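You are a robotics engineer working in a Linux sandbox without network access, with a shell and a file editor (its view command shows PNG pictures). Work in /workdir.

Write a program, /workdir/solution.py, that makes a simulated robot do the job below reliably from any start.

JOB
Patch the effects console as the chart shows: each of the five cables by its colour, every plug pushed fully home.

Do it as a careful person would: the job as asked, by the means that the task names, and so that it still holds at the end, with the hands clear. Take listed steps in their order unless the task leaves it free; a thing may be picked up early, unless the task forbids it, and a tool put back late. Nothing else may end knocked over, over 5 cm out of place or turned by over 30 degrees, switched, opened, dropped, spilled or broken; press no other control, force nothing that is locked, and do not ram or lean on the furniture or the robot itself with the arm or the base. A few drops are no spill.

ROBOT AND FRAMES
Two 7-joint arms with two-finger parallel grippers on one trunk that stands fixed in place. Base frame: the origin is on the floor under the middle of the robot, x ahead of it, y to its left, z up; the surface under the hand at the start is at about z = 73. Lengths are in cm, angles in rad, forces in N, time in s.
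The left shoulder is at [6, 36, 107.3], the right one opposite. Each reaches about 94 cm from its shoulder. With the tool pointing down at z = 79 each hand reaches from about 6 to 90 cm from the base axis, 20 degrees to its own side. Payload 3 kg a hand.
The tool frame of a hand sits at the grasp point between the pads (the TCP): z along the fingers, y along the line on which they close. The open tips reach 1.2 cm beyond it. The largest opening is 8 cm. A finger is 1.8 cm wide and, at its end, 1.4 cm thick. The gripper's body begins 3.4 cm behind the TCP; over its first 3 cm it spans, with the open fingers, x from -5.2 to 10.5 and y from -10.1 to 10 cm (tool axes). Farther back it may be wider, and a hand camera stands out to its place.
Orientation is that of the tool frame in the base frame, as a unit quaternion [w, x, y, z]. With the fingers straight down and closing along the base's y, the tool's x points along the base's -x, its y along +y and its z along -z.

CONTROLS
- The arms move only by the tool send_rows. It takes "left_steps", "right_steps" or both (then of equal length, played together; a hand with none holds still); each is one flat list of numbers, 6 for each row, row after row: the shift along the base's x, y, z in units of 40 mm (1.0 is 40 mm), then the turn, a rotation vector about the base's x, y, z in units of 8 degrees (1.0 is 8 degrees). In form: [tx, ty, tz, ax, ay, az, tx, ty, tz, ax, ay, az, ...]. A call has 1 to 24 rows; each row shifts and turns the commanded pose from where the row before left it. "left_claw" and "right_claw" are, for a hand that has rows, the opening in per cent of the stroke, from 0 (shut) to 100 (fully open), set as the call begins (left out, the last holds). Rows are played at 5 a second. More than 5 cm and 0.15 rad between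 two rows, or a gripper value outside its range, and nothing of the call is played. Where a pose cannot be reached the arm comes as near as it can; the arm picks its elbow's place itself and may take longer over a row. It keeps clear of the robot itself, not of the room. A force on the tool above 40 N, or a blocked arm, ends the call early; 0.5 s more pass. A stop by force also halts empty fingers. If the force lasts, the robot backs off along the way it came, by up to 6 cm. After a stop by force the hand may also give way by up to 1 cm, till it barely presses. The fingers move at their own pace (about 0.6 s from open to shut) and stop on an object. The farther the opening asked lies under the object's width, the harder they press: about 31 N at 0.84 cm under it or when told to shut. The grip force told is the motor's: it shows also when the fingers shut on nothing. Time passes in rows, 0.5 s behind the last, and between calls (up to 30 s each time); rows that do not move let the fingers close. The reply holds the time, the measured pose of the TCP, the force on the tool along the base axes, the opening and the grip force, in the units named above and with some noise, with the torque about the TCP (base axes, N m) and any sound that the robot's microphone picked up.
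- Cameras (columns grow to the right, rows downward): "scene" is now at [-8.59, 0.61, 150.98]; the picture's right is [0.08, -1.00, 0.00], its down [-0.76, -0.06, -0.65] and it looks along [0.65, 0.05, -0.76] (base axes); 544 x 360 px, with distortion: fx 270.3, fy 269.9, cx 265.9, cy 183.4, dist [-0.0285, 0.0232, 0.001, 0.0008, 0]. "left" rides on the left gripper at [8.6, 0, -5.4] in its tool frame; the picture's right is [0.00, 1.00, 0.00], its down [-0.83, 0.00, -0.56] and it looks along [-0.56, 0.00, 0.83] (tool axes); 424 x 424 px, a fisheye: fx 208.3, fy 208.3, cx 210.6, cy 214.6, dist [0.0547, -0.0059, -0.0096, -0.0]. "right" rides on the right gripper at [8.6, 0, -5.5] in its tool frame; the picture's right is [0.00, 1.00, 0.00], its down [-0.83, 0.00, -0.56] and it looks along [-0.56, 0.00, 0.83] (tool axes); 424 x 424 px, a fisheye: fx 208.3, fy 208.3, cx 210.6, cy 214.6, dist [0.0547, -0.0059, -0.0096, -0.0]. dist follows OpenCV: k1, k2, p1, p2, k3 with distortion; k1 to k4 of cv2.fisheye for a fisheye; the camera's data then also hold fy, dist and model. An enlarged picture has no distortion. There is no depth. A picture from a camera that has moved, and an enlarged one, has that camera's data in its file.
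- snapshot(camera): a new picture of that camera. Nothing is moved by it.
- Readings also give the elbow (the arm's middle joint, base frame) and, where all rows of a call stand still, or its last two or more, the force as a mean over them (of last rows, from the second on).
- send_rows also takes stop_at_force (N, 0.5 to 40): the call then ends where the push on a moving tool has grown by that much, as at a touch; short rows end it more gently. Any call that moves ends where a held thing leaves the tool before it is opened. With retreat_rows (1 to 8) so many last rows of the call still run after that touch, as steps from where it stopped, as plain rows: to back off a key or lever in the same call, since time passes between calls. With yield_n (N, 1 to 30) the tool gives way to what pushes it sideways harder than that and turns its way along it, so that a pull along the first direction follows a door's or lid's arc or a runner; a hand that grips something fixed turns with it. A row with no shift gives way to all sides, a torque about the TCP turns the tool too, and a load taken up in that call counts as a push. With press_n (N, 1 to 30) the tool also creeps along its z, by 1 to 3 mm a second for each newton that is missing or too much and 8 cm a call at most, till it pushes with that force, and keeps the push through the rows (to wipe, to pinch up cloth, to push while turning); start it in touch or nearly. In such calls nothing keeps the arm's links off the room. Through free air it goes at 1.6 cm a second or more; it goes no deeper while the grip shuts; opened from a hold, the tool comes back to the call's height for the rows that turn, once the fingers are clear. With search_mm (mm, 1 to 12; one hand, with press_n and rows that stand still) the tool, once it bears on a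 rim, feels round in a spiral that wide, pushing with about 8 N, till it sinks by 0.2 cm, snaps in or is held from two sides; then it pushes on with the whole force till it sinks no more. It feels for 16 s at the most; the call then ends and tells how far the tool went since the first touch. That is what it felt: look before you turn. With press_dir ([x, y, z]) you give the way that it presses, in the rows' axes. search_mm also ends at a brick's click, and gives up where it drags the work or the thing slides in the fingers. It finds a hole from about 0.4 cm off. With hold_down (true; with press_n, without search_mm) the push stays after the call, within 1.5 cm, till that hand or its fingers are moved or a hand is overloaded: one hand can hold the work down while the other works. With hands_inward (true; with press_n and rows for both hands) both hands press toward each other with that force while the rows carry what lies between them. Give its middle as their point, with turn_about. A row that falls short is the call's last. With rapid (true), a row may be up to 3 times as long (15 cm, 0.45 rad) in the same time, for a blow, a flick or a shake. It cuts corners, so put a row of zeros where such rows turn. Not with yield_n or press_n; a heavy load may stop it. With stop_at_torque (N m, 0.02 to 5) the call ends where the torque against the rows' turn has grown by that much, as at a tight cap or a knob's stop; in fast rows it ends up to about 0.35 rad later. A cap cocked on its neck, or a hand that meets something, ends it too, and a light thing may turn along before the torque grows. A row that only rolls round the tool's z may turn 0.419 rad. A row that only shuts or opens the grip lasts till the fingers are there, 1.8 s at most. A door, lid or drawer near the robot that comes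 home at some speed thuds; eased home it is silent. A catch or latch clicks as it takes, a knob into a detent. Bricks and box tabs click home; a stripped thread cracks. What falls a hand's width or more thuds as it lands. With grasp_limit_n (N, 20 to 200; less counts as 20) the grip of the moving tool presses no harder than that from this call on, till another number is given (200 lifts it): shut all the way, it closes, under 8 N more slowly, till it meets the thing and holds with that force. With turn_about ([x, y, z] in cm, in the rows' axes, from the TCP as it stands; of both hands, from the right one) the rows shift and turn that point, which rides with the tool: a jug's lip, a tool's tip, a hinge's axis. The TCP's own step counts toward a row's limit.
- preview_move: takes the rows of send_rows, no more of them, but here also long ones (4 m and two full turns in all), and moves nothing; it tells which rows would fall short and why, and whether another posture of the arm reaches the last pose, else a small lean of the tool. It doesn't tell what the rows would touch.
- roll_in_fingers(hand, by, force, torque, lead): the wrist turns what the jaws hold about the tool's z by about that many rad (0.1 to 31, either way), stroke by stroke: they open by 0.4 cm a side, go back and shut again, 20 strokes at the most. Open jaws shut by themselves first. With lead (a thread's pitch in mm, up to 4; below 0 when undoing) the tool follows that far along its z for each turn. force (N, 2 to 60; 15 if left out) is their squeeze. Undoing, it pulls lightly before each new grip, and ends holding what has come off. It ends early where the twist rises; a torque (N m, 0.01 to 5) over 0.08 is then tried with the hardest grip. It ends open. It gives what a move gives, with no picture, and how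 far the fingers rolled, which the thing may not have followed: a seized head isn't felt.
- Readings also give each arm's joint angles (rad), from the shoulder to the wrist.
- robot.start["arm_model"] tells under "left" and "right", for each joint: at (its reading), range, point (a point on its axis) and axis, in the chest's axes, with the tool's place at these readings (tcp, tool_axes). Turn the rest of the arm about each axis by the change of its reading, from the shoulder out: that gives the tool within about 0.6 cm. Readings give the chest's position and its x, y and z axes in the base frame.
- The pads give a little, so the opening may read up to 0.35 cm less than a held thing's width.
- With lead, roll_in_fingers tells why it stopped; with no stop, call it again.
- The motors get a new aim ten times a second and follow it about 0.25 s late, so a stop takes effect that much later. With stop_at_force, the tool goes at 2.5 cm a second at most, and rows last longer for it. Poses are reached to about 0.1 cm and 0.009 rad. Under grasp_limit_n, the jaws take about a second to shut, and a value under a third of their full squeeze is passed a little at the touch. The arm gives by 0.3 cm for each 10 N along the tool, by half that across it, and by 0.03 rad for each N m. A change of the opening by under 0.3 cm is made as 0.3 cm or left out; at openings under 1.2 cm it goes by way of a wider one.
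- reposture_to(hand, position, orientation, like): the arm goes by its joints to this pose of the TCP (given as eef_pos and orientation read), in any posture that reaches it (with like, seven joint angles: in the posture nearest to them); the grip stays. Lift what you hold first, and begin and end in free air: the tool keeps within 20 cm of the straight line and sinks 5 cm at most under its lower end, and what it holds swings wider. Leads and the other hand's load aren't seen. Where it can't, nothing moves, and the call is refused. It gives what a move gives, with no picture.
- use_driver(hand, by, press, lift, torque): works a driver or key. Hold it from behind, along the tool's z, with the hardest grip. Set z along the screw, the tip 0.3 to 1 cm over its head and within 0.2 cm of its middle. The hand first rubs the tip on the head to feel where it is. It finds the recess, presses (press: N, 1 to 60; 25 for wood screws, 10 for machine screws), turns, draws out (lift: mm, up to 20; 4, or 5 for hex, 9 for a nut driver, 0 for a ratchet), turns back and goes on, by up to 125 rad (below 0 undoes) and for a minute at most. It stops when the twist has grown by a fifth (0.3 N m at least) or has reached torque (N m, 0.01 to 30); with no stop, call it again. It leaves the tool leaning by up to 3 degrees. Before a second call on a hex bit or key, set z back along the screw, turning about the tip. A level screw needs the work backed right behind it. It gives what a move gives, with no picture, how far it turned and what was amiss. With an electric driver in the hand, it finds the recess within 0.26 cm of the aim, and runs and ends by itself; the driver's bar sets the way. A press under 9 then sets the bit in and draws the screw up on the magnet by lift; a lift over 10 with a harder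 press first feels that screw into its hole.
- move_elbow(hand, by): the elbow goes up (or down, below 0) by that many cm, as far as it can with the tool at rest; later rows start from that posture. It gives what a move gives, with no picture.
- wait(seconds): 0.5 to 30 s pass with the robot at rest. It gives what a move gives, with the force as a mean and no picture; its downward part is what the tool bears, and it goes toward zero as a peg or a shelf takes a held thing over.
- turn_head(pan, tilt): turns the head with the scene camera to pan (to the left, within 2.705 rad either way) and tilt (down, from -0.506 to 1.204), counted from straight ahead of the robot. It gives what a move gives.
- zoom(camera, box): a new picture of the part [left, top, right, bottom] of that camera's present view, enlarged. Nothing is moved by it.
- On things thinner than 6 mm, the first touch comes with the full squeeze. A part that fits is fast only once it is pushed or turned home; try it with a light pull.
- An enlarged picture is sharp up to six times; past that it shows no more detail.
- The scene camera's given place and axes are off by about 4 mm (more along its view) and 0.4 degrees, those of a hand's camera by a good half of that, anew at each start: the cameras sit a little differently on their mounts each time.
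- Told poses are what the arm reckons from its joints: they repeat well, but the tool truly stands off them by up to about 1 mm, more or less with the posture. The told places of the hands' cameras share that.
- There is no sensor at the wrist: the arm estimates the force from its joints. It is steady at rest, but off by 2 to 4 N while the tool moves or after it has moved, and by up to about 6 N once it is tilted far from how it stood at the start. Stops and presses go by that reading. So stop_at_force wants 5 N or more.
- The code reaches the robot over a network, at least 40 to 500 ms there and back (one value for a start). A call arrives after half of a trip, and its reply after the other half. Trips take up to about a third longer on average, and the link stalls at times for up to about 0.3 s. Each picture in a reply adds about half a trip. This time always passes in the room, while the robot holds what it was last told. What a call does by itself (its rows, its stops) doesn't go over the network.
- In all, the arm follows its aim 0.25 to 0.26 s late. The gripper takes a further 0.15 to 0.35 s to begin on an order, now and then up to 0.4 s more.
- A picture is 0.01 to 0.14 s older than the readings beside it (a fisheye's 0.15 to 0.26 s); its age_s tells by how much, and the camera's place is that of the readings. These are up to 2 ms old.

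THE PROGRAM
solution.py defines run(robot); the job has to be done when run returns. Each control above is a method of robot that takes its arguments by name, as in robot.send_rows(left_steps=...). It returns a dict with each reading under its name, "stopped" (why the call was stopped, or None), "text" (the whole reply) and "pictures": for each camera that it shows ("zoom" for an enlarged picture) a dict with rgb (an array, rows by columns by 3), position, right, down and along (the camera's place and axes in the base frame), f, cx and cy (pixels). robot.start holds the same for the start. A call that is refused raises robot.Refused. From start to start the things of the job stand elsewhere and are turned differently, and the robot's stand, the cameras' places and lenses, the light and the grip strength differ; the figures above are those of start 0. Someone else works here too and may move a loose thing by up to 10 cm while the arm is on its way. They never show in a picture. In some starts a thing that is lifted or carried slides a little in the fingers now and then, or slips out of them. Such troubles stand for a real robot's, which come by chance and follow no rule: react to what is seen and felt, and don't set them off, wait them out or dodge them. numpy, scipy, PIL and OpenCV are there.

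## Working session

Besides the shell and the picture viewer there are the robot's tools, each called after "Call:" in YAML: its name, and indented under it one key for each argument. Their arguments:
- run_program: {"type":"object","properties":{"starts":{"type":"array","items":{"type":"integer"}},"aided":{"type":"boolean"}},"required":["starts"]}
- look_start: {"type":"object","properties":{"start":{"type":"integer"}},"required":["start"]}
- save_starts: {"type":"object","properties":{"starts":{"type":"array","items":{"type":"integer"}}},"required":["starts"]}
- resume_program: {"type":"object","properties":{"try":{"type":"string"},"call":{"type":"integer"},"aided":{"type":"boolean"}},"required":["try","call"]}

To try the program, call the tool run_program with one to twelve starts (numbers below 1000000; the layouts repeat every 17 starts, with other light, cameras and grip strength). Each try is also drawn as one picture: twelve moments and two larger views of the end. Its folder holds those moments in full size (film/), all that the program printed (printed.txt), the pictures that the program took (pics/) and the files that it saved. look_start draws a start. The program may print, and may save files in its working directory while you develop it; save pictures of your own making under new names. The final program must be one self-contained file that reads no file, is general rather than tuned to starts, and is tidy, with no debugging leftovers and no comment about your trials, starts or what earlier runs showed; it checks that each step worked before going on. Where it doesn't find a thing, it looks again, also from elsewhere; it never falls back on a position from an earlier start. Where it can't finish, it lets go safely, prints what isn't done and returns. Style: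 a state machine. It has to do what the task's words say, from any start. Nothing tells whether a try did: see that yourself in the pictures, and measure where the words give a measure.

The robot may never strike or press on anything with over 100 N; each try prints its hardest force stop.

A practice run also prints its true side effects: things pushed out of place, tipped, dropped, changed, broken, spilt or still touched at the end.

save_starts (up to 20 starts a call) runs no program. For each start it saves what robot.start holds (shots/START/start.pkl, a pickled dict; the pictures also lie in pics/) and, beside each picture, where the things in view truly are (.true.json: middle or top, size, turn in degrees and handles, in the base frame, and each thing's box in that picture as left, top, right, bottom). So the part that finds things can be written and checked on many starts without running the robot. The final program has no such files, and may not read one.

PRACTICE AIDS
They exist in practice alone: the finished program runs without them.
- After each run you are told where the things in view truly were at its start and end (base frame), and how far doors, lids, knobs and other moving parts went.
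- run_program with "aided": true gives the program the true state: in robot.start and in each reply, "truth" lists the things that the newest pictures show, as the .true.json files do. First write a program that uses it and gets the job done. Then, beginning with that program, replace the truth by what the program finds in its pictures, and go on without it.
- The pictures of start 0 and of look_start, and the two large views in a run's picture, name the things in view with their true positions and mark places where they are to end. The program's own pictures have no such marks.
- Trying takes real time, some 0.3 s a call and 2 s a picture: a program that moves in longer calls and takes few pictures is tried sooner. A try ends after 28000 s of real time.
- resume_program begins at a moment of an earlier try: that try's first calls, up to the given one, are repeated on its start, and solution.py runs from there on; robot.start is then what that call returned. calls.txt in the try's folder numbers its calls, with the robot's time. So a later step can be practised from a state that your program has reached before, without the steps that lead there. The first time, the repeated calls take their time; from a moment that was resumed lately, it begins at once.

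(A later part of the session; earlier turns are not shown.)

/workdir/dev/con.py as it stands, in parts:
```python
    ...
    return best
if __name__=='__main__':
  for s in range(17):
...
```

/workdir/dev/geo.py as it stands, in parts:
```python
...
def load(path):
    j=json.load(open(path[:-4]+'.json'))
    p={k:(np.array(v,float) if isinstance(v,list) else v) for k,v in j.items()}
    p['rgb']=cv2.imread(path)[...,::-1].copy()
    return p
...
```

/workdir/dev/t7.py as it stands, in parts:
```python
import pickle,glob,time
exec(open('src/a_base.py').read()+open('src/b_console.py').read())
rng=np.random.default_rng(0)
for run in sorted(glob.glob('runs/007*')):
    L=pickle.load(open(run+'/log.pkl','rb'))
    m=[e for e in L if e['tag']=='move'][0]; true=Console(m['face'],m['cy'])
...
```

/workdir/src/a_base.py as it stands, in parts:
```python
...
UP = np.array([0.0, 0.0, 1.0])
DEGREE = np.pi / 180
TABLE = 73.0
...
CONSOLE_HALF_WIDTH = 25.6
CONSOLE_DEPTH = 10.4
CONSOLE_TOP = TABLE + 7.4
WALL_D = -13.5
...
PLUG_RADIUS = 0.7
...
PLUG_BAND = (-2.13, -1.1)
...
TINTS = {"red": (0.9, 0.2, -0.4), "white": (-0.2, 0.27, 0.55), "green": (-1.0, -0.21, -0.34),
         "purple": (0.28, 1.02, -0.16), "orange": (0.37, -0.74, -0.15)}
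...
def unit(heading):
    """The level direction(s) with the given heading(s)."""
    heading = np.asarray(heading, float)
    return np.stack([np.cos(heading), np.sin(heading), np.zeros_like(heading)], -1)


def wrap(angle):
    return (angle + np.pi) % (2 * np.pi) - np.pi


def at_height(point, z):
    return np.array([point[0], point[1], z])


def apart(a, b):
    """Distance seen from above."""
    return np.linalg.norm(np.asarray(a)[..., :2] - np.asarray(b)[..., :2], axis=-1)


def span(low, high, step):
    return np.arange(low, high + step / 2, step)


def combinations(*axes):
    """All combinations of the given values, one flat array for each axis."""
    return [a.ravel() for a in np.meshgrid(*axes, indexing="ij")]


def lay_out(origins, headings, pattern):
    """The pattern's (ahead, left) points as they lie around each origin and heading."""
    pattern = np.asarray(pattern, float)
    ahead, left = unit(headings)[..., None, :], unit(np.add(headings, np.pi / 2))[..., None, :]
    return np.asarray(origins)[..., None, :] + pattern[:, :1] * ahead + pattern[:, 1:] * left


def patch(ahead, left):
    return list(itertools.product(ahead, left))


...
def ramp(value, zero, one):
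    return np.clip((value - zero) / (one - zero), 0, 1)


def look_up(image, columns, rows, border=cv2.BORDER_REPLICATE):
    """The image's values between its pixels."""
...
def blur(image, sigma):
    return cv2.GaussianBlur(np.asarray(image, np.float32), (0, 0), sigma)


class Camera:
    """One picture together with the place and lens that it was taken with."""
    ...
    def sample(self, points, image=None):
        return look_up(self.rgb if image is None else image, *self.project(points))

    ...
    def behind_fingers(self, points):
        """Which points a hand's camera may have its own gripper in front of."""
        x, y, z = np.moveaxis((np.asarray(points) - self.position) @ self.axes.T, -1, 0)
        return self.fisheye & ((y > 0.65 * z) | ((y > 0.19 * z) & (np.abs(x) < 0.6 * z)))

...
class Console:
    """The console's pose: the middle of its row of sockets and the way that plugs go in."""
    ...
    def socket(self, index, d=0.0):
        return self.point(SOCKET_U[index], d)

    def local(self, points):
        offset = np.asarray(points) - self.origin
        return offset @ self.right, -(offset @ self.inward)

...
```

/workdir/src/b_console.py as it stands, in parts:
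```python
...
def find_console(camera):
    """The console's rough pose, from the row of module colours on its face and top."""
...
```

View /workdir/dev/a.png

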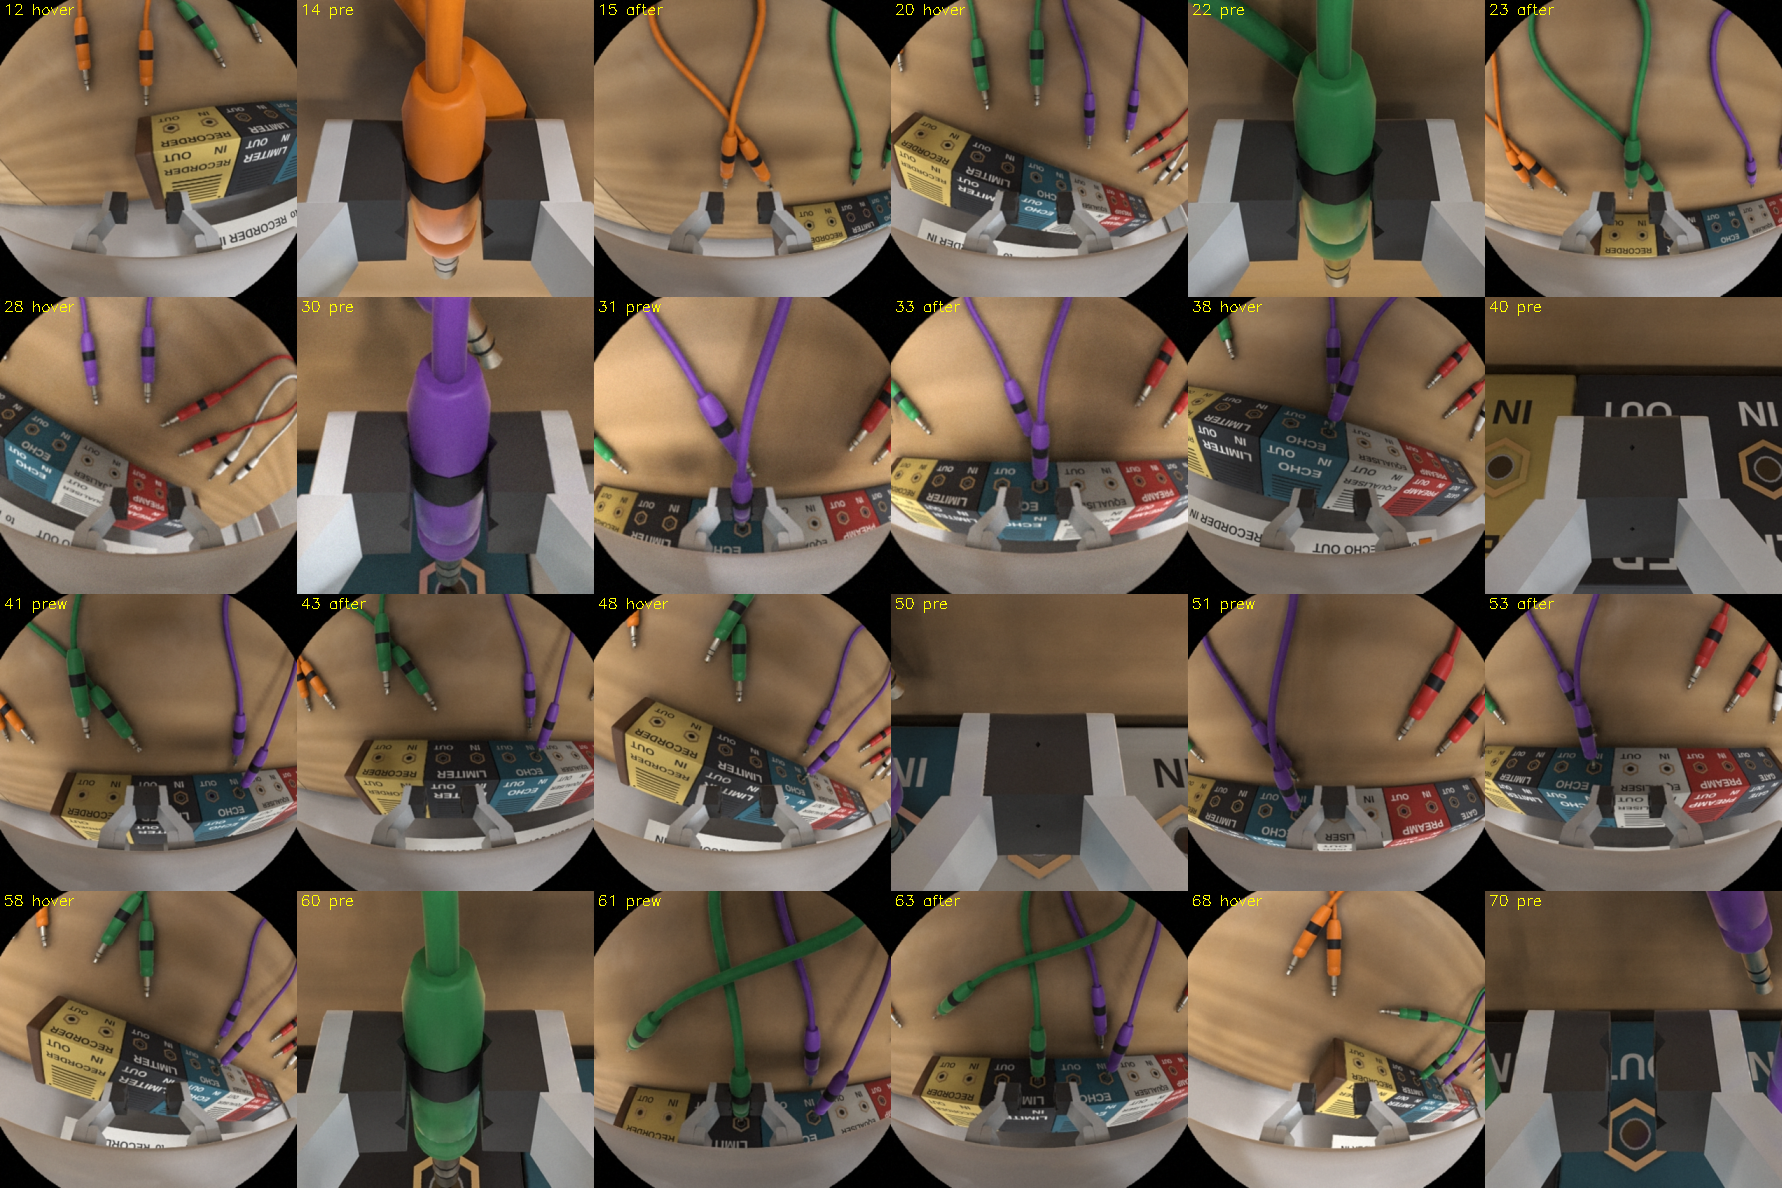

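```bash
cd /workdir; cat > src/c_table.py <<'EOF'
# ------------------------------------------------------------------- seeing plugs and cables

@dataclass(frozen=True, eq=False)
class Plug:
    colour: str
    centre: np.ndarray
    heading: float
    score: float

    def point(self, along):
        return self.centre + np.asarray(along, float)[..., None] * unit(self.heading)


def tint(rgb):
    red, green, blue = np.moveaxis(np.log(rgb + 8), -1, 0)
    return np.stack([red - green, blue - green, np.log(rgb.mean(-1) + 8)], -1)


def likeness(tints, colour):
    """From 0 to 1: how much tints, taken against the table's wood, look like a cable's."""
    weights = np.array([1, 1, 1 if colour == "white" else 0.25], np.float32)
    own, tints = np.float32(TINTS[colour]) * weights, tints * weights
    share = tints @ own / (own @ own)
    stray = np.linalg.norm(tints - share[..., None] * own, axis=-1) / np.linalg.norm(own)
    return ramp(share, 0.3, 0.65) * ramp(stray / np.maximum(share, 0.3), 0.7, 0.4)


def console_hides(camera, console, points):
    """Which points have the console between them and the camera."""
    def in_frame(places):
        return np.stack([*console.local(places), places[..., 2]], -1)

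    eye = in_frame(camera.position)
    rays = in_frame(points) - eye + 1e-9
    low = (np.array([-CONSOLE_HALF_WIDTH - 0.4, -CONSOLE_DEPTH - 0.4, TABLE]) - eye) / rays
    high = (np.array([CONSOLE_HALF_WIDTH + 0.4, 0.3, CONSOLE_TOP + 0.2]) - eye) / rays
    return np.minimum(low, high).max(-1) < np.minimum(np.maximum(low, high).min(-1), 1)


class TopView:
    """Pictures of the table redrawn as seen from above, with maps of what lies where."""
    STEP = 0.125

    def __init__(self, cameras, console, u_range, d_range):
        self.console, self.eye = console, cameras[0].position
        self.us, self.ds = span(*u_range, self.STEP), span(*d_range, self.STEP)
        u, d = np.meshgrid(self.us, self.ds)
        self.points = console.point(u, d, TABLE + PLUG_RADIUS)
        in_sight = ~console_hides(cameras[0], console, self.points) & (d > WALL_D + 1)
        self.tints = np.zeros(self.points.shape, np.float32)
        best = np.zeros(u.shape)
        for camera in cameras:
            margin = camera.margin(self.points) * in_sight * ~camera.behind_fingers(self.points)
            if (margin > 0).any():
                tints = tint(camera.sample(self.points))
                tints -= np.median(tints[margin > 0], 0)
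                self.tints[margin > best] = tints[margin > best]
                best = np.maximum(best, margin)
        self.seen = best > 0

        # Brightness is taken against the wood nearby, which evens out shadows.
        small = np.clip(self.tints[::4, ::4, 2] * 60 + 160, 0, 255).astype(np.uint8)
        nearby = (cv2.medianBlur(small, 17).astype(np.float32) - 160) / 60
        self.tints[..., 2] -= cv2.resize(nearby, u.shape[::-1]) * self.seen
        self.colours = {colour: likeness(self.tints, colour) for colour in TINTS}
        self.coloured = np.max(list(self.colours.values()), 0)
        self.dark = ramp(self.tints[..., 2], -0.55, -0.95) * (1 - self.coloured)
        self.grey = ramp(self.tints[..., 1] - self.tints[..., 0], 0.15, 0.35) * (1 - self.coloured)

    def at(self, image, points):
        u, d = self.console.local(points)
        return look_up(np.asarray(image, np.float32), (u - self.us[0]) / self.STEP,
                       (d - self.ds[0]) / self.STEP, cv2.BORDER_CONSTANT)

    def plug_score(self, colour, bands, headings):
        """How much it looks as if plugs lay with their black band there, heading that way."""
        centres = bands - np.mean(PLUG_BAND) * unit(headings)

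        def mean(image, ahead, left):
            return self.at(image, lay_out(centres, headings, patch(ahead, left))).mean(-1)

        own = self.colours[colour]
        front = mean(own, span(-0.9, 1.3, 0.44), span(-0.5, 0.5, 0.25))
        rear = mean(own, span(-3.4, -2.35, 0.35), span(-0.45, 0.45, 0.225))
        band = mean(self.dark, span(-1.95, -1.3, 0.22), span(-0.5, 0.5, 0.25))
        pin = mean(self.grey - own, span(2.0, 3.6, 0.32), [-0.15, 0.15])
        tail = mean(own, span(-4.8, -3.8, 0.5), [-0.15, 0.15])
        beside = mean(own, span(-3.0, 1.2, 0.6), [-0.85, 0.85])
        return (0.35 * front + 0.2 * rear + 0.25 * band + 0.12 * pin + 0.08 * tail
                - 0.15 * beside) * ramp(np.minimum(np.minimum(front, rear), band), 0.0, 0.2)

    def find_plugs(self, colour):
        """The plugs of one colour that lie in view, the clearest first."""
        own = self.colours[colour]
        promise = blur(self.dark, 0.35 / self.STEP) * blur(own, 0.9 / self.STEP)
        peaks = (promise == cv2.dilate(promise, np.ones((7, 7)))) & (promise > 0.025)
        spots = self.points[peaks][np.argsort(-promise[peaks])[:12]]
        plugs = []
        for band in spots:
            heading = 0.0
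            for shifts, turns in ((span(-0.3, 0.3, 0.3), span(-180, 170, 10)),
                                  (span(-0.3, 0.3, 0.1), span(-9, 9, 3)),
                                  (span(-0.09, 0.09, 0.03), span(-2, 2, 1))):
                x, y, turn = combinations(shifts, shifts, turns * DEGREE)
                bands = band + np.stack([x, y, 0 * x], 1)
                scores = self.plug_score(colour, bands, heading + turn)
                top = scores > scores.max() - 0.004
                top &= np.abs(turn - turn[scores.argmax()]) < 11 * DEGREE
                band, heading = bands[top].mean(0), wrap(heading + turn[top].mean())
            centre = band - np.mean(PLUG_BAND) * unit(heading)
            plugs.append(Plug(colour, centre, heading, float(scores.max())))
        kept = []
        for plug in sorted(plugs, key=lambda plug: -plug.score):
            band = plug.point(np.mean(PLUG_BAND))
            if plug.score > 0.45 and all(apart(band, other.point(np.mean(PLUG_BAND))) > 0.9
                                         for other in kept):
                kept.append(plug)
        return kept


EOF
cat > dev/t8.py <<'EOF'
import pickle,glob,time,sys
exec(open('src/a_base.py').read()+open('src/b_console.py').read()+open('src/c_table.py').read())
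def truecon(T,old):
    c=[t for t in T if 'console' in t['name']]
    if not c: return old
    cy=np.radians(c[0]['yaw']+90); return Console(at_height(c[0]['centre'],77)-5*unit(cy),cy)
def draw(v,plugs):
    im=np.zeros(v.seen.shape+(3,),np.float32)+np.array([.35,.3,.25])*v.seen[...,None]
    C=dict(red=(1,0,0),white=(1,1,1),green=(0,.8,0),purple=(.6,0,1),orange=(1,.6,0))
    for m,c in [(v.grey,(.4,.7,.8)),(v.dark,(0,0,0))]+[(v.colours[k],C[k]) for k in C]: im=im*(1-m[...,None])+m[...,None]*np.array(c)
    im=np.ascontiguousarray((im*255).astype(np.uint8))
    for p in plugs:
        u,d=v.console.local(p.point([-4.1,4])); q=np.stack([(u-v.us[0]),(d-v.ds[0])],1)/v.STEP
        cv2.line(im,tuple(q[0].astype(int).tolist()),tuple(q[1].astype(int).tolist()),(0,255,255),1); cv2.putText(im,f"{p.colour[0]}{p.score:.2f}",tuple(q[1].astype(int).tolist()),0,.4,(0,255,255))
    return im
if __name__=='__main__':
  ims=[]
  for run in sorted(glob.glob('runs/007*')):
    L=pickle.load(open(run+'/log.pkl','rb'))
    m=[e for e in L if e['tag']=='move'][0]; con=Console(m['face'],m['cy'])
    ks=[k for k,e in enumerate(L) if e['tag']=='surveyL']
    for k in ks[:9:2]:
        T=L[k-1]['truth']; con=truecon(T,con)
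        t=time.time(); v=TopView([Camera(L[k]['pic']),Camera(L[k+1]['pic'])],con,(-54,54),(-10,36)); t1=time.time()
        P=[p for c in TINTS for p in v.find_plugs(c)]; t2=time.time()
        o=[]; used=set()
        for tt in T:
            if 'plug' in tt['name'] and tt['centre'][2]<76:
                c=[p for p in P if p.colour in tt['name'] and apart(p.centre,tt['centre'])<2.5]
                if not c: o.append('MISS '+tt['name'][:3]); continue
                p=min(c,key=lambda p:apart(p.centre,tt['centre'])+abs(wrap(p.heading-np.radians(tt['yaw']+90)))); used.add(p)
                dh=wrap(p.heading-np.radians(tt['yaw']+90))/DEGREE
                if abs(dh)>4 or p.score<.7: o.append(f"{p.colour[0]}:{p.score:.2f}/{dh:.0f}")
        print(run[9:],k,f"{t1-t:.1f} {t2-t1:.1f}",*o,'extra',[(p.colour[0],round(p.score,2)) for p in P if p not in used])
        if k==ks[int(sys.argv[1])]: ims.append(draw(v,P))
  cv2.imwrite('dev/a.png',np.vstack([np.hstack(ims[i:i+2]) for i in (0,2,4)])[...,::-1])
EOF
python dev/t8.py 6
```

```text
start0 10 0.2 0.2 extra []
start0 26 0.2 0.1 extra []
start0 46 0.2 0.1 extra []
start0 66 0.2 0.3 MISS red g:0.60/5 extra [('r', 0.56), ('r', 0.53), ('w', 0.55), ('w', 0.54), ('g', 0.8), ('p', 0.76)]
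start0 86 0.2 0.2 g:0.81/-4 o:0.77/5 o:0.67/29 extra [('g', 0.86), ('p', 0.82)]
start13 10 0.2 0.1 extra []
start13 26 0.2 0.2 o:0.66/-0 o:0.70/-4 extra []
start13 46 0.2 0.2 p:0.69/-174 o:0.68/-0 extra []
start13 66 0.2 0.2 p:0.51/-27 o:0.69/1 extra [('p', 0.72)]
start13 86 0.2 0.2 p:0.70/-6 o:0.69/0 extra [('p', 0.5)]
start14 10 0.2 0.2 extra []
start14 26 0.2 0.2 extra []
start14 46 0.2 0.2 extra []
start14 66 0.2 0.2 extra [('o', 0.54)]
start14 86 0.2 0.2 extra [('o', 0.54)]
start2 10 0.2 0.1 extra []
start2 26 0.2 0.1 g:0.83/23 extra []
start2 46 0.2 0.1 g:0.81/24 extra [('o', 0.46)]
start2 66 0.2 0.1 p:0.63/1 extra []
start2 86 0.2 0.2 p:0.63/1 extra [('o', 0.47)]
start7 10 0.2 0.1 extra []
start7 26 0.2 0.1 o:0.70/-6 extra []
start7 46 0.2 0.1 o:0.70/-6 extra []
start7 66 0.2 0.1 o:0.71/-6 extra []
start7 86 0.2 0.2 g:0.65/1 extra []
start9 10 0.2 0.1 extra []
start9 26 0.2 0.1 extra []
start9 46 0.2 0.1 g:0.70/-2 extra []
start9 66 0.2 0.1 g:0.71/-4 g:0.50/-162 extra [('p', 0.51)]
start9 86 0.2 0.1 g:0.64/-170 o:0.67/167 o:0.72/-179 extra []
```

View /workdir/dev/a.png

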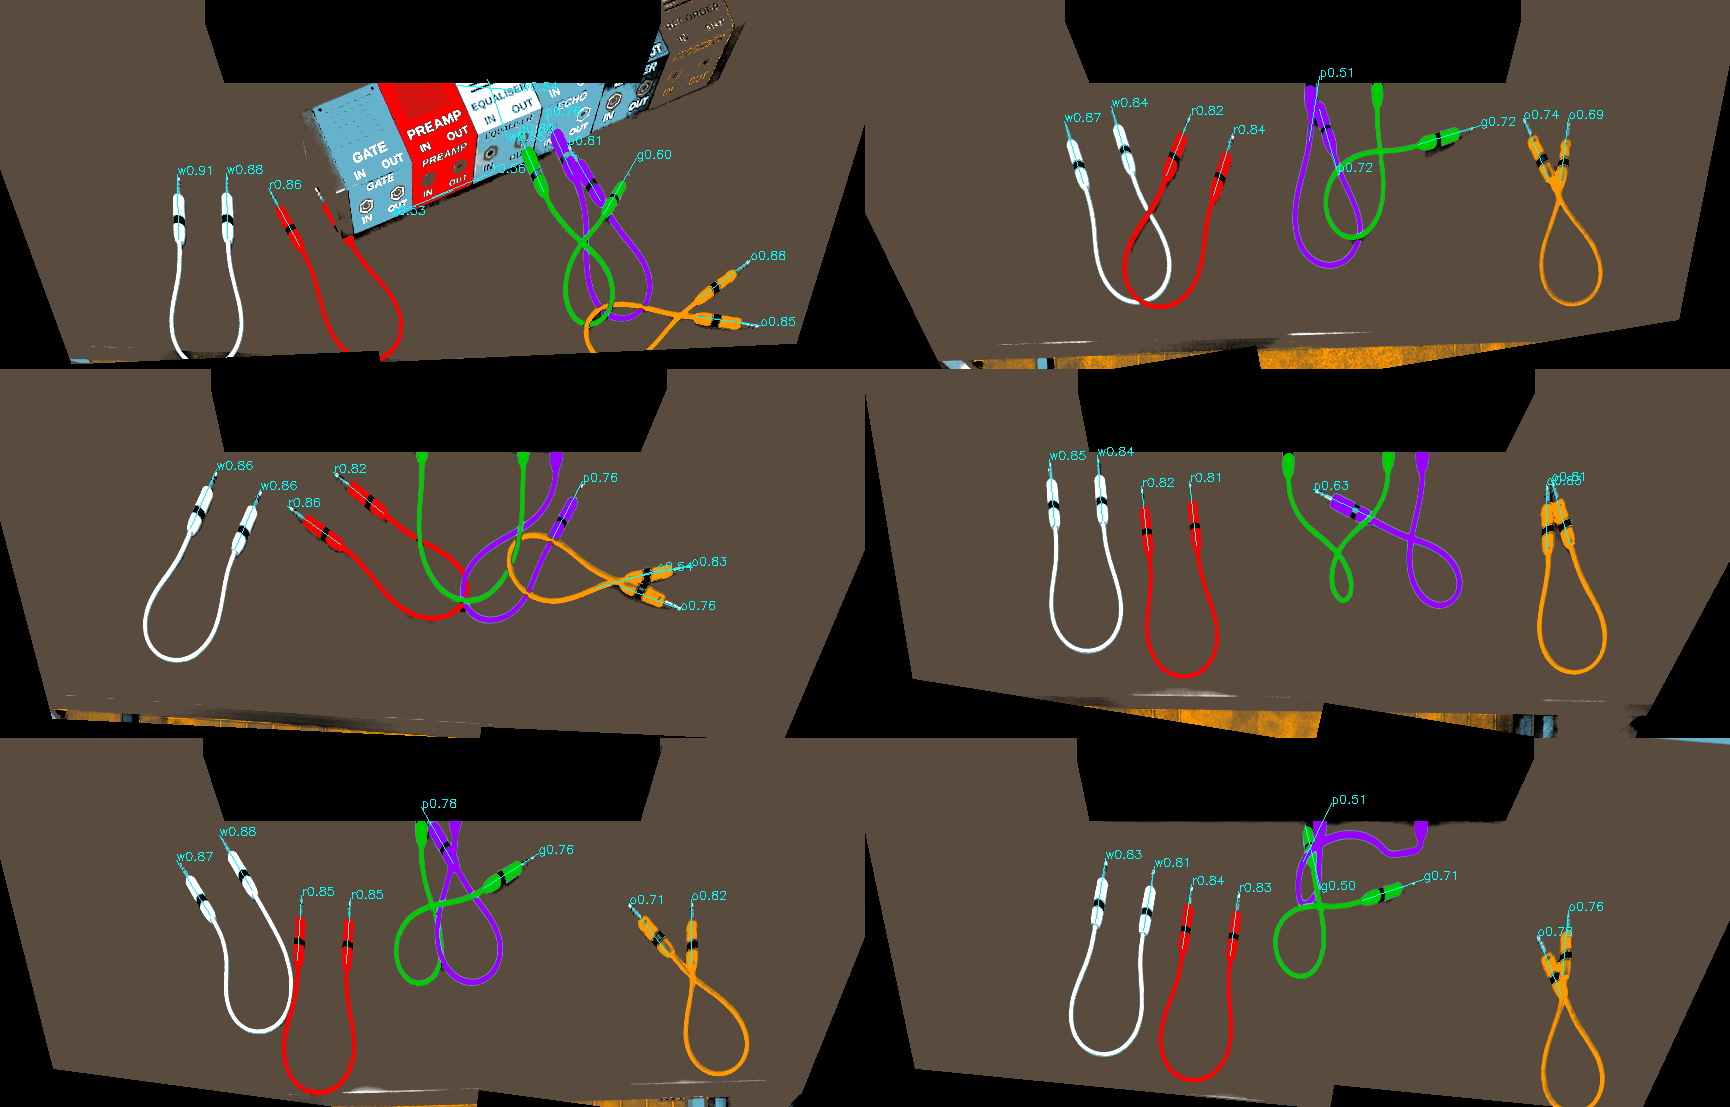

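```bash
cd /workdir; cat > dev/t9.py <<'EOF'
import sys; sys.argv=['x']; __name__='m'
exec(open('dev/t8.py').read())
ims=[]
for run in sorted(glob.glob('runs/007*')):
    L=pickle.load(open(run+'/log.pkl','rb'))
    m=[e for e in L if e['tag']=='move'][0]; con=Console(m['face'],m['cy'])
    o=[]
    for k,e in enumerate(L[:75]):
        if e['tag']!='hover': continue
        m=[x for x in L[k:] if x['tag']=='move'][0]; pl=m['pl']; con=truecon(e['truth'],con)
        u,d=con.local(np.array(pl['centre']))
        v=TopView([Camera(e['pic'])],con,(u-12,u+12),(d-12,d+12))
        P=v.find_plugs(m['col']); h=np.radians(pl['yaw']+90)
        if len(ims)<36: ims.append(draw(v,P))
        if not P: o.append('MISS'); continue
        p=min(P,key=lambda p:apart(p.centre,pl['centre'])); x=p.centre-pl['centre']
        o.append(f"{e['cam'][0]}{p.colour[0]}({x@unit(h):.2f},{x@unit(h+np.pi/2):.2f},{wrap(p.heading-h)/DEGREE:.0f},{p.score:.2f})")
    print(run[9:],*o)
ims=[cv2.resize(i,(290,290)) for i in ims]
cv2.imwrite('dev/a.png',np.vstack([np.hstack(ims[i:i+6]) for i in range(0,36,6)])[...,::-1])
EOF
python dev/t9.py
cat > dev/t10.py <<'EOF'
import json,pickle
exec(open('src/a_base.py').read())
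def need(side,p,yaw,tilt):
    z=unit(yaw)*np.sin(tilt)-UP*np.cos(tilt); w=p-20.7*z; v=w-np.array([6,36*side,107.3])
    a=v@z; r=np.linalg.norm(v-a*z); return np.hypot(a,r-8.8)
for s in range(17):
    T=json.load(open(f'shots/{s}/pics/000_scene.true.json'))['things']
    c=[t for t in T if 'console' in t['name']][0]; cy=np.radians(c['yaw']+90); con=Console(at_height(c['centre'],77)-5*unit(cy),cy)
    o=[]
    for i in (0,4,5,6,7,10):
        p=con.socket(i,2.6)+.75*UP
        o.append(f"{i}:"+'/'.join(f"{need(sd,p,cy,6*DEGREE):.0f}" for sd in (1,-1)))
    br=[f"{need(sd,con.point(-sd*23,-2,81.6),cy,15*DEGREE):.0f}" for sd in (1,-1)]
    print(s,np.round(con.origin[:2]),round(cy/DEGREE),*o,'brace',*br)
EOF
python dev/t10.py
```

```text
start0 ro(-0.08,0.05,0,0.89) rg(-0.24,-0.02,0,0.86) lp(0.21,0.05,-0,0.86) rp(-0.12,-0.01,1,0.85) rg(-0.08,-0.02,1,0.88) rg(0.32,-0.16,-2,0.71) ro(-0.08,0.05,0,0.91)
start13 ro(-0.21,-0.03,0,0.87) rg(-0.24,-0.05,1,0.88) lp(-0.35,-0.01,0,0.89) rp(-0.25,-0.07,-0,0.85) rg(-3.52,-0.16,-177,0.84) rg(-0.25,-0.00,1,0.82) ro(-0.22,-0.10,-0,0.86)
start14 ro(-0.32,-0.04,0,0.89) rg(-0.34,0.04,1,0.87) rp(-0.20,-0.02,0,0.84) rp(-0.32,-0.02,0,0.89) rg(-0.27,-0.03,1,0.88) rg(-0.30,-0.09,0,0.90) ro(-0.28,-0.18,0,0.88)
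start2 ro(-0.19,-0.20,-0,0.88) rg(-0.15,-0.16,-0,0.90) rp(-0.09,-0.22,-0,0.89) rp(-0.19,-0.17,0,0.90) rg(-0.15,-0.16,-1,0.53) rg(-0.05,-0.23,-1,0.88) ro(-2.52,-2.48,-137,0.61)
start7 ro(-0.49,-0.25,0,0.86) rg(-0.48,-0.32,0,0.90) rp(-0.47,-0.23,0,0.86) rp(-0.51,-0.31,-0,0.86) rg(-0.48,-0.28,0,0.85) rg(-0.19,-0.22,8,0.88) ro(-0.52,-0.37,0,0.86)
start9 ro(0.00,-0.13,-1,0.91) rg(-0.03,-0.15,-1,0.90) rp(0.06,-0.18,0,0.90) rp(0.10,-0.11,0,0.91) rg(0.00,-0.25,0,0.75) rg(0.33,-0.08,9,0.83) ro(0.03,-0.26,-1,0.67)
0 [69.  3.] 2 0:51/75 4:56/65 5:58/63 6:60/61 7:63/59 10:70/55 brace 52 55
1 [66.  8.] 2 0:47/78 4:52/66 5:53/64 6:55/62 7:57/59 10:65/54 brace 49 54
2 [ 66. -11.] 1 0:53/64 4:61/55 5:64/54 6:66/52 7:69/51 10:78/48 brace 54 50Traceback (most recent call last):
  File "/workdir/dev/t10.py", line 8, in <module>
    c=[t for t in T if 'console' in t['name']][0]; cy=np.radians(c['yaw']+90); con=Console(at_height(c['centre'],77)-5*unit(cy),cy)
      ~~~~~~~~~~~~~~~~~~~~~~~~~~~~~~~~~~~~~~~~^^^
IndexError: list index out of range
```

View /workdir/dev/a.png

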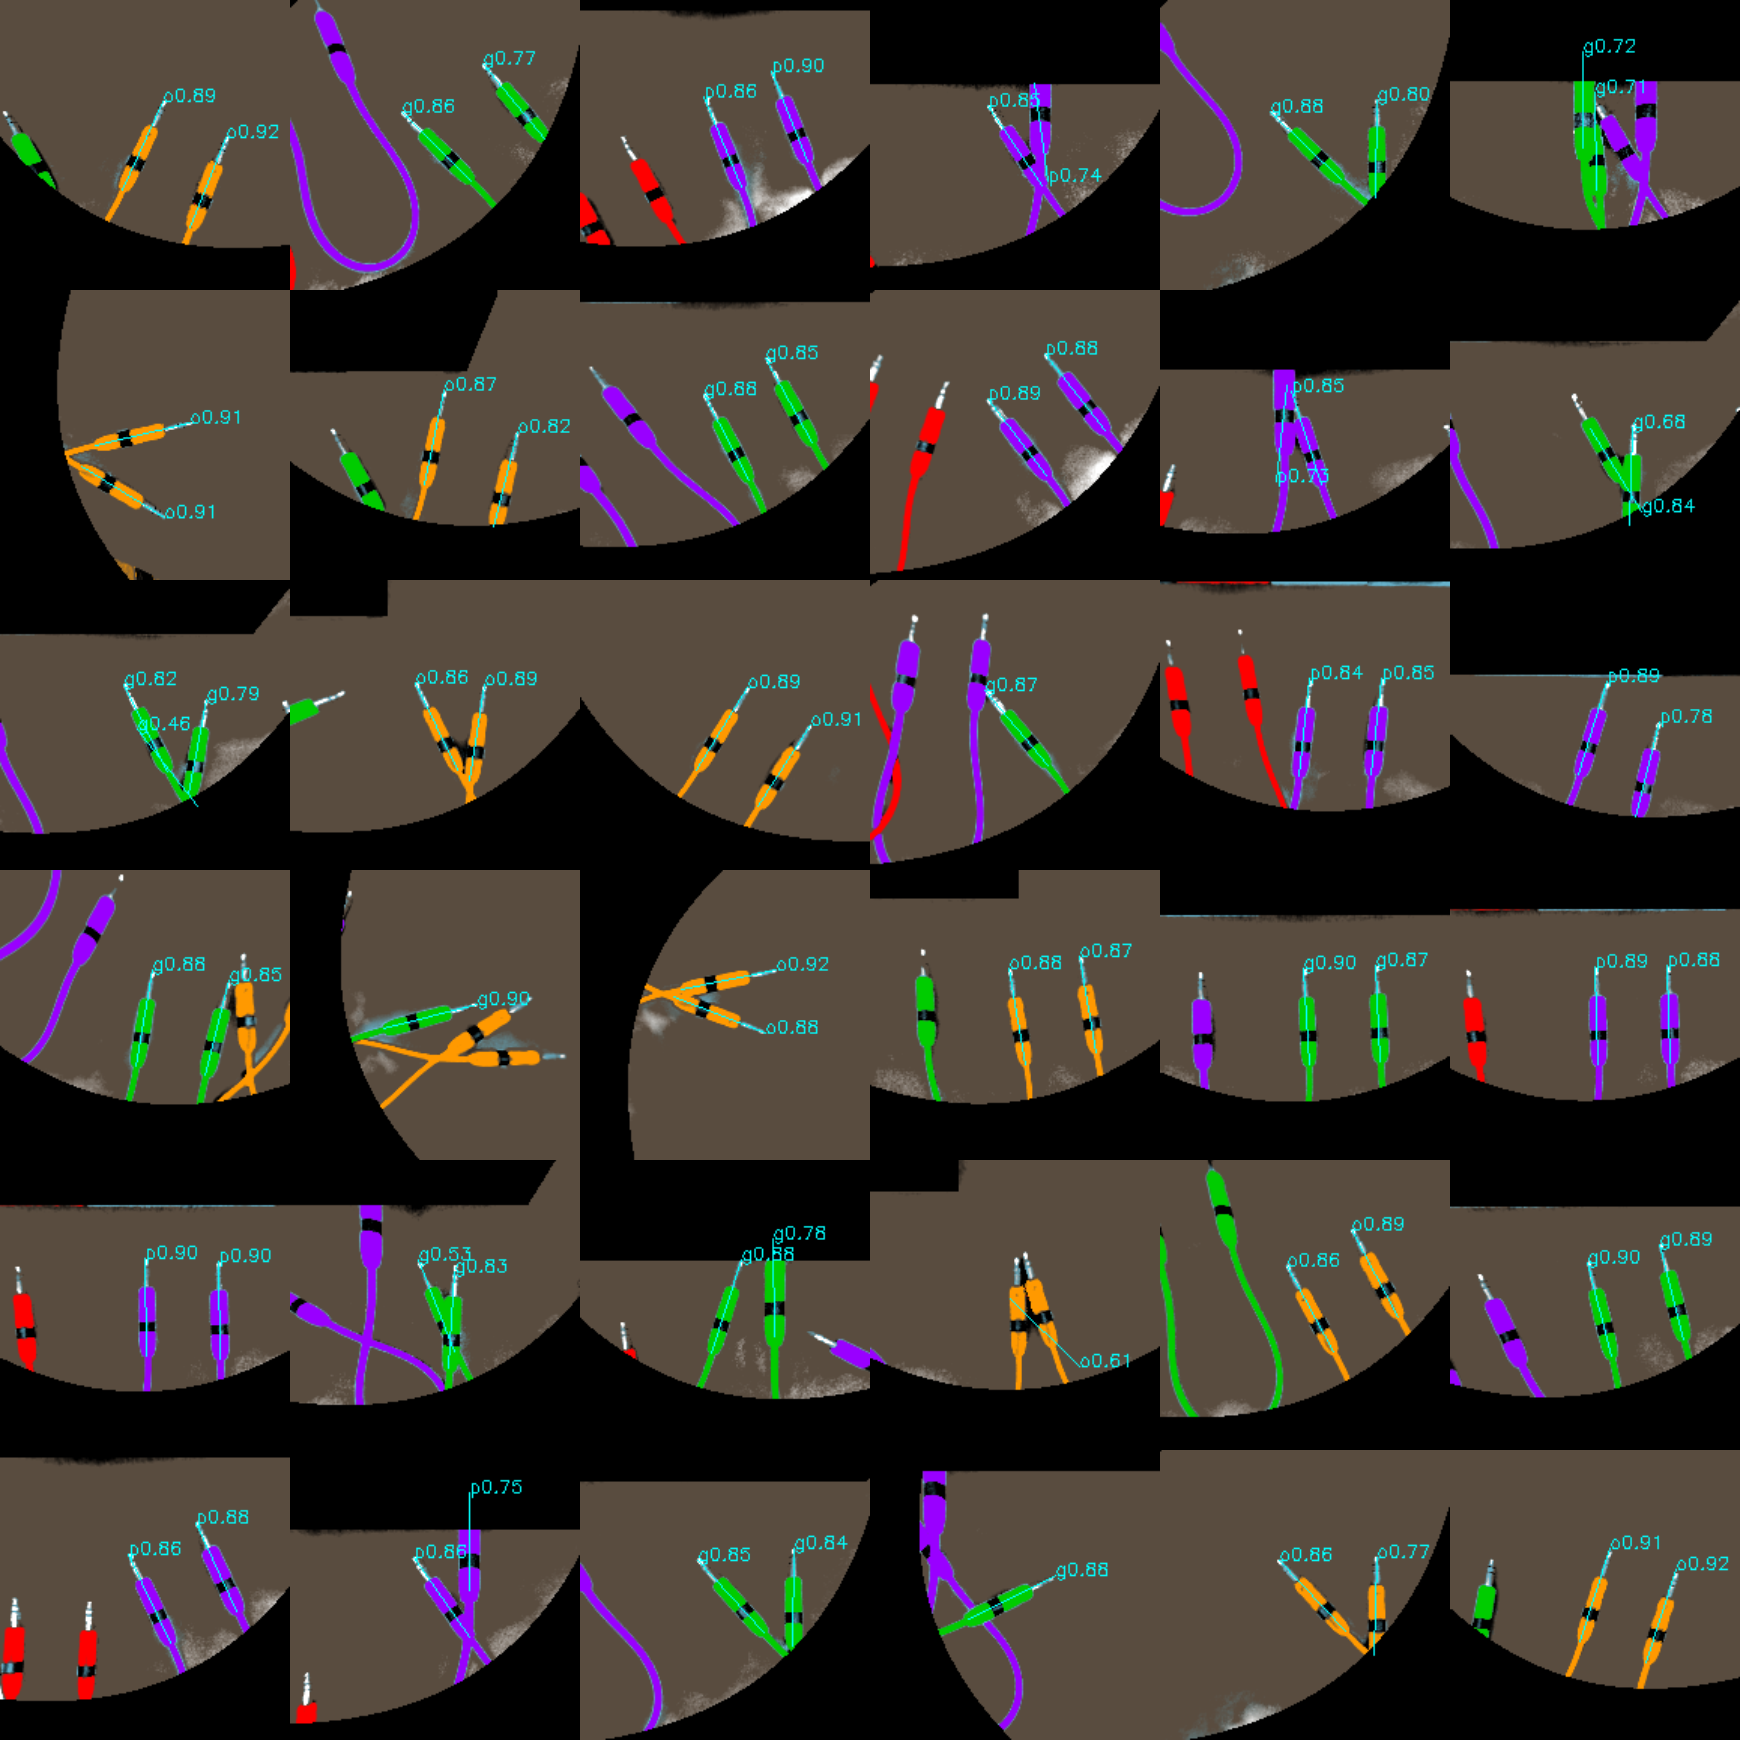

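```bash
cd /workdir; python - <<'EOF'
s=open('src/c_table.py').read()
old=s[s.index("        # Brightness is taken"):s.index("        self.colours =")]
new='''        # Tints are taken against the wood nearby, which evens out shadows and glare.
        small = np.clip(self.tints[::4, ::4] * 90 + 140.5, 0, 255).astype(np.uint8)
        nearby = (cv2.medianBlur(small, 17).astype(np.float32) - 140) / 90
        self.tints -= cv2.resize(nearby, u.shape[::-1]) * self.seen[..., None]
'''
open('src/c_table.py','w').write(s.replace(old,new))
s=open('dev/t10.py').read()
s=s.replace("exec(open('src/a_base.py').read())","exec(open('src/a_base.py').read()+open('src/b_console.py').read())")
s=s.replace("""    c=[t for t in T if 'console' in t['name']][0]; cy=np.radians(c['yaw']+90); con=Console(at_height(c['centre'],77)-5*unit(cy),cy)""","""    import glob
    T=sum([json.load(open(f))['things'] for f in glob.glob(f'shots/{s}/pics/*.true.json')],[])
    c=[t for t in T if 'console' in t['name']]
    if c: c=c[0]; cy=np.radians(c['yaw']+90); con=Console(at_height(c['centre'],77)-5*unit(cy),cy)
    else: con=find_console(Camera(pickle.load(open(f'shots/{s}/start.pkl','rb'))['pictures']['scene'])); cy=con.heading""")
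open('dev/t10.py','w').write(s)
EOF
python dev/t10.py; python dev/t9.py | cut -c1-220
```

```text
0 [69.  3.] 2 0:51/75 4:56/65 5:58/63 6:60/61 7:63/59 10:70/55 brace 52 55
1 [66.  8.] 2 0:47/78 4:52/66 5:53/64 6:55/62 7:57/59 10:65/54 brace 49 54
2 [ 66. -11.] 1 0:53/64 4:61/55 5:64/54 6:66/52 7:69/51 10:78/48 brace 54 50
3 [ 78. -14.] -2 0:65/73 4:72/65 5:75/63 6:77/62 7:79/61 10:87/59 brace 66 60
4 [73.  3.] 1 0:55/78 4:60/68 5:62/66 6:63/64 7:66/62 10:73/58 brace 56 58
5 [76.  4.] -2 0:59/82 4:62/72 5:64/70 6:65/67 7:67/65 10:73/60 brace 60 60
6 [73. -5.] -6 0:60/76 4:64/65 5:66/63 6:68/61 7:70/59 10:76/54 brace 61 54
7 [75. -3.] -2 0:59/77 4:64/67 5:66/65 6:67/63 7:70/61 10:77/57 brace 60 57
8 [75.  2.] 0 0:58/80 4:62/70 5:64/68 6:66/66 7:68/64 10:75/60 brace 59 60
9 [70. -3.] 5 0:52/71 4:60/62 5:62/61 6:65/59 7:67/58 10:76/55 brace 53 56
10 [73.  7.] 2 0:54/81 4:58/71 5:59/68 6:61/66 7:63/64 10:70/59 brace 55 59
11 [71.  2.] 1 0:54/77 4:59/67 5:61/65 6:62/63 7:65/61 10:72/56 brace 55 56
12 [67. 14.] 2 0:48/82 4:51/71 5:52/68 6:54/66 7:55/63 10:62/57 brace 49 56
13 [72.  4.] -2 0:55/80 4:59/69 5:60/66 6:62/64 7:64/62 10:70/56 brace 56 56
14 [74. -2.] 4 0:56/75 4:63/66 5:65/64 6:67/63 7:69/61 10:77/58 brace 57 59
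15 [78. 12.] 2 0:59/88 4:61/78 5:63/75 6:64/73 7:66/71 10:72/66 brace 60 66
16 [66. -7.] 2 0:50/66 4:58/57 5:60/55 6:63/53 7:66/52 10:74/49 brace 51 50
start0 ro(-0.07,0.05,0,0.90) rg(-0.24,-0.02,0,0.86) lp(0.22,0.06,-0,0.87) rp(-0.10,-0.00,1,0.86) rg(-0.08,-0.02,1,0.89) rg(0.32,-0.16,-2,0.71) ro(-0.08,0.05,0,0.91)
start13 ro(-0.21,-0.03,0,0.88) rg(-0.24,-0.05,1,0.88) lp(-0.34,-0.01,0,0.89) rp(-0.25,-0.07,-0,0.85) rg(-3.53,-0.16,-177,0.84) rg(-0.25,0.00,1,0.82) ro(-0.22,-0.10,-0,0.87)
start14 ro(-0.33,-0.04,0,0.89) rg(-0.34,0.04,1,0.87) rp(-0.18,-0.02,0,0.85) rp(-0.32,-0.02,0,0.90) rg(-0.27,-0.04,0,0.88) rg(-0.30,-0.09,0,0.89) ro(-0.28,-0.19,0,0.89)
start2 ro(-0.19,-0.20,-0,0.90) rg(-0.15,-0.16,-0,0.91) rp(-0.09,-0.22,-0,0.90) rp(-0.20,-0.18,0,0.90) rg(-0.15,-0.16,-1,0.54) rg(-0.06,-0.21,-1,0.88) ro(-2.52,-2.49,-137,0.62)
start7 ro(-0.50,-0.25,0,0.88) rg(-0.49,-0.31,0,0.90) rp(-0.47,-0.23,0,0.87) rp(-0.51,-0.31,-0,0.86) rg(-0.49,-0.27,0,0.86) rg(-0.19,-0.22,8,0.88) ro(-0.52,-0.37,0,0.88)
start9 ro(0.00,-0.13,-1,0.92) rg(-0.03,-0.15,-1,0.90) rp(0.06,-0.19,-0,0.90) rp(0.10,-0.11,0,0.91) rg(0.00,-0.25,0,0.75) rg(0.33,-0.08,9,0.83) ro(0.03,-0.26,-1,0.69)
```

```bash
cd /workdir; python - <<'EOF'
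import pickle,glob,cv2,numpy as np
ims=[]
for run,ks in (('008_start0',[2]),('008_start7',[2]),('008_start9',[2]),('008_start14',[2]),('007_start0',None),('007_start2',None),('007_start14',None),('007_start7',None)):
    L=pickle.load(open(f'runs/{run}/log.pkl','rb'))
    if ks is None:
        ks=[k for k,e in enumerate(L) if e['tag']=='pre' and max(e['st']['left_width']*(e['cam']=='left'),e['st']['right_width']*(e['cam']=='right'))>1.1]
        ks=ks[-3::2]
    for k in ks:
        i=L[k]['pic']['rgb'][...,::-1].copy(); cv2.putText(i,f"{run} {k}",(3,14),0,0.5,(0,255,255),1); ims.append(cv2.resize(i,(424,424)))
print(len(ims))
cv2.imwrite('dev/a.png',np.vstack([np.hstack(ims[i:i+4]) for i in (0,4,8)]))
EOF
```

```text
12
```

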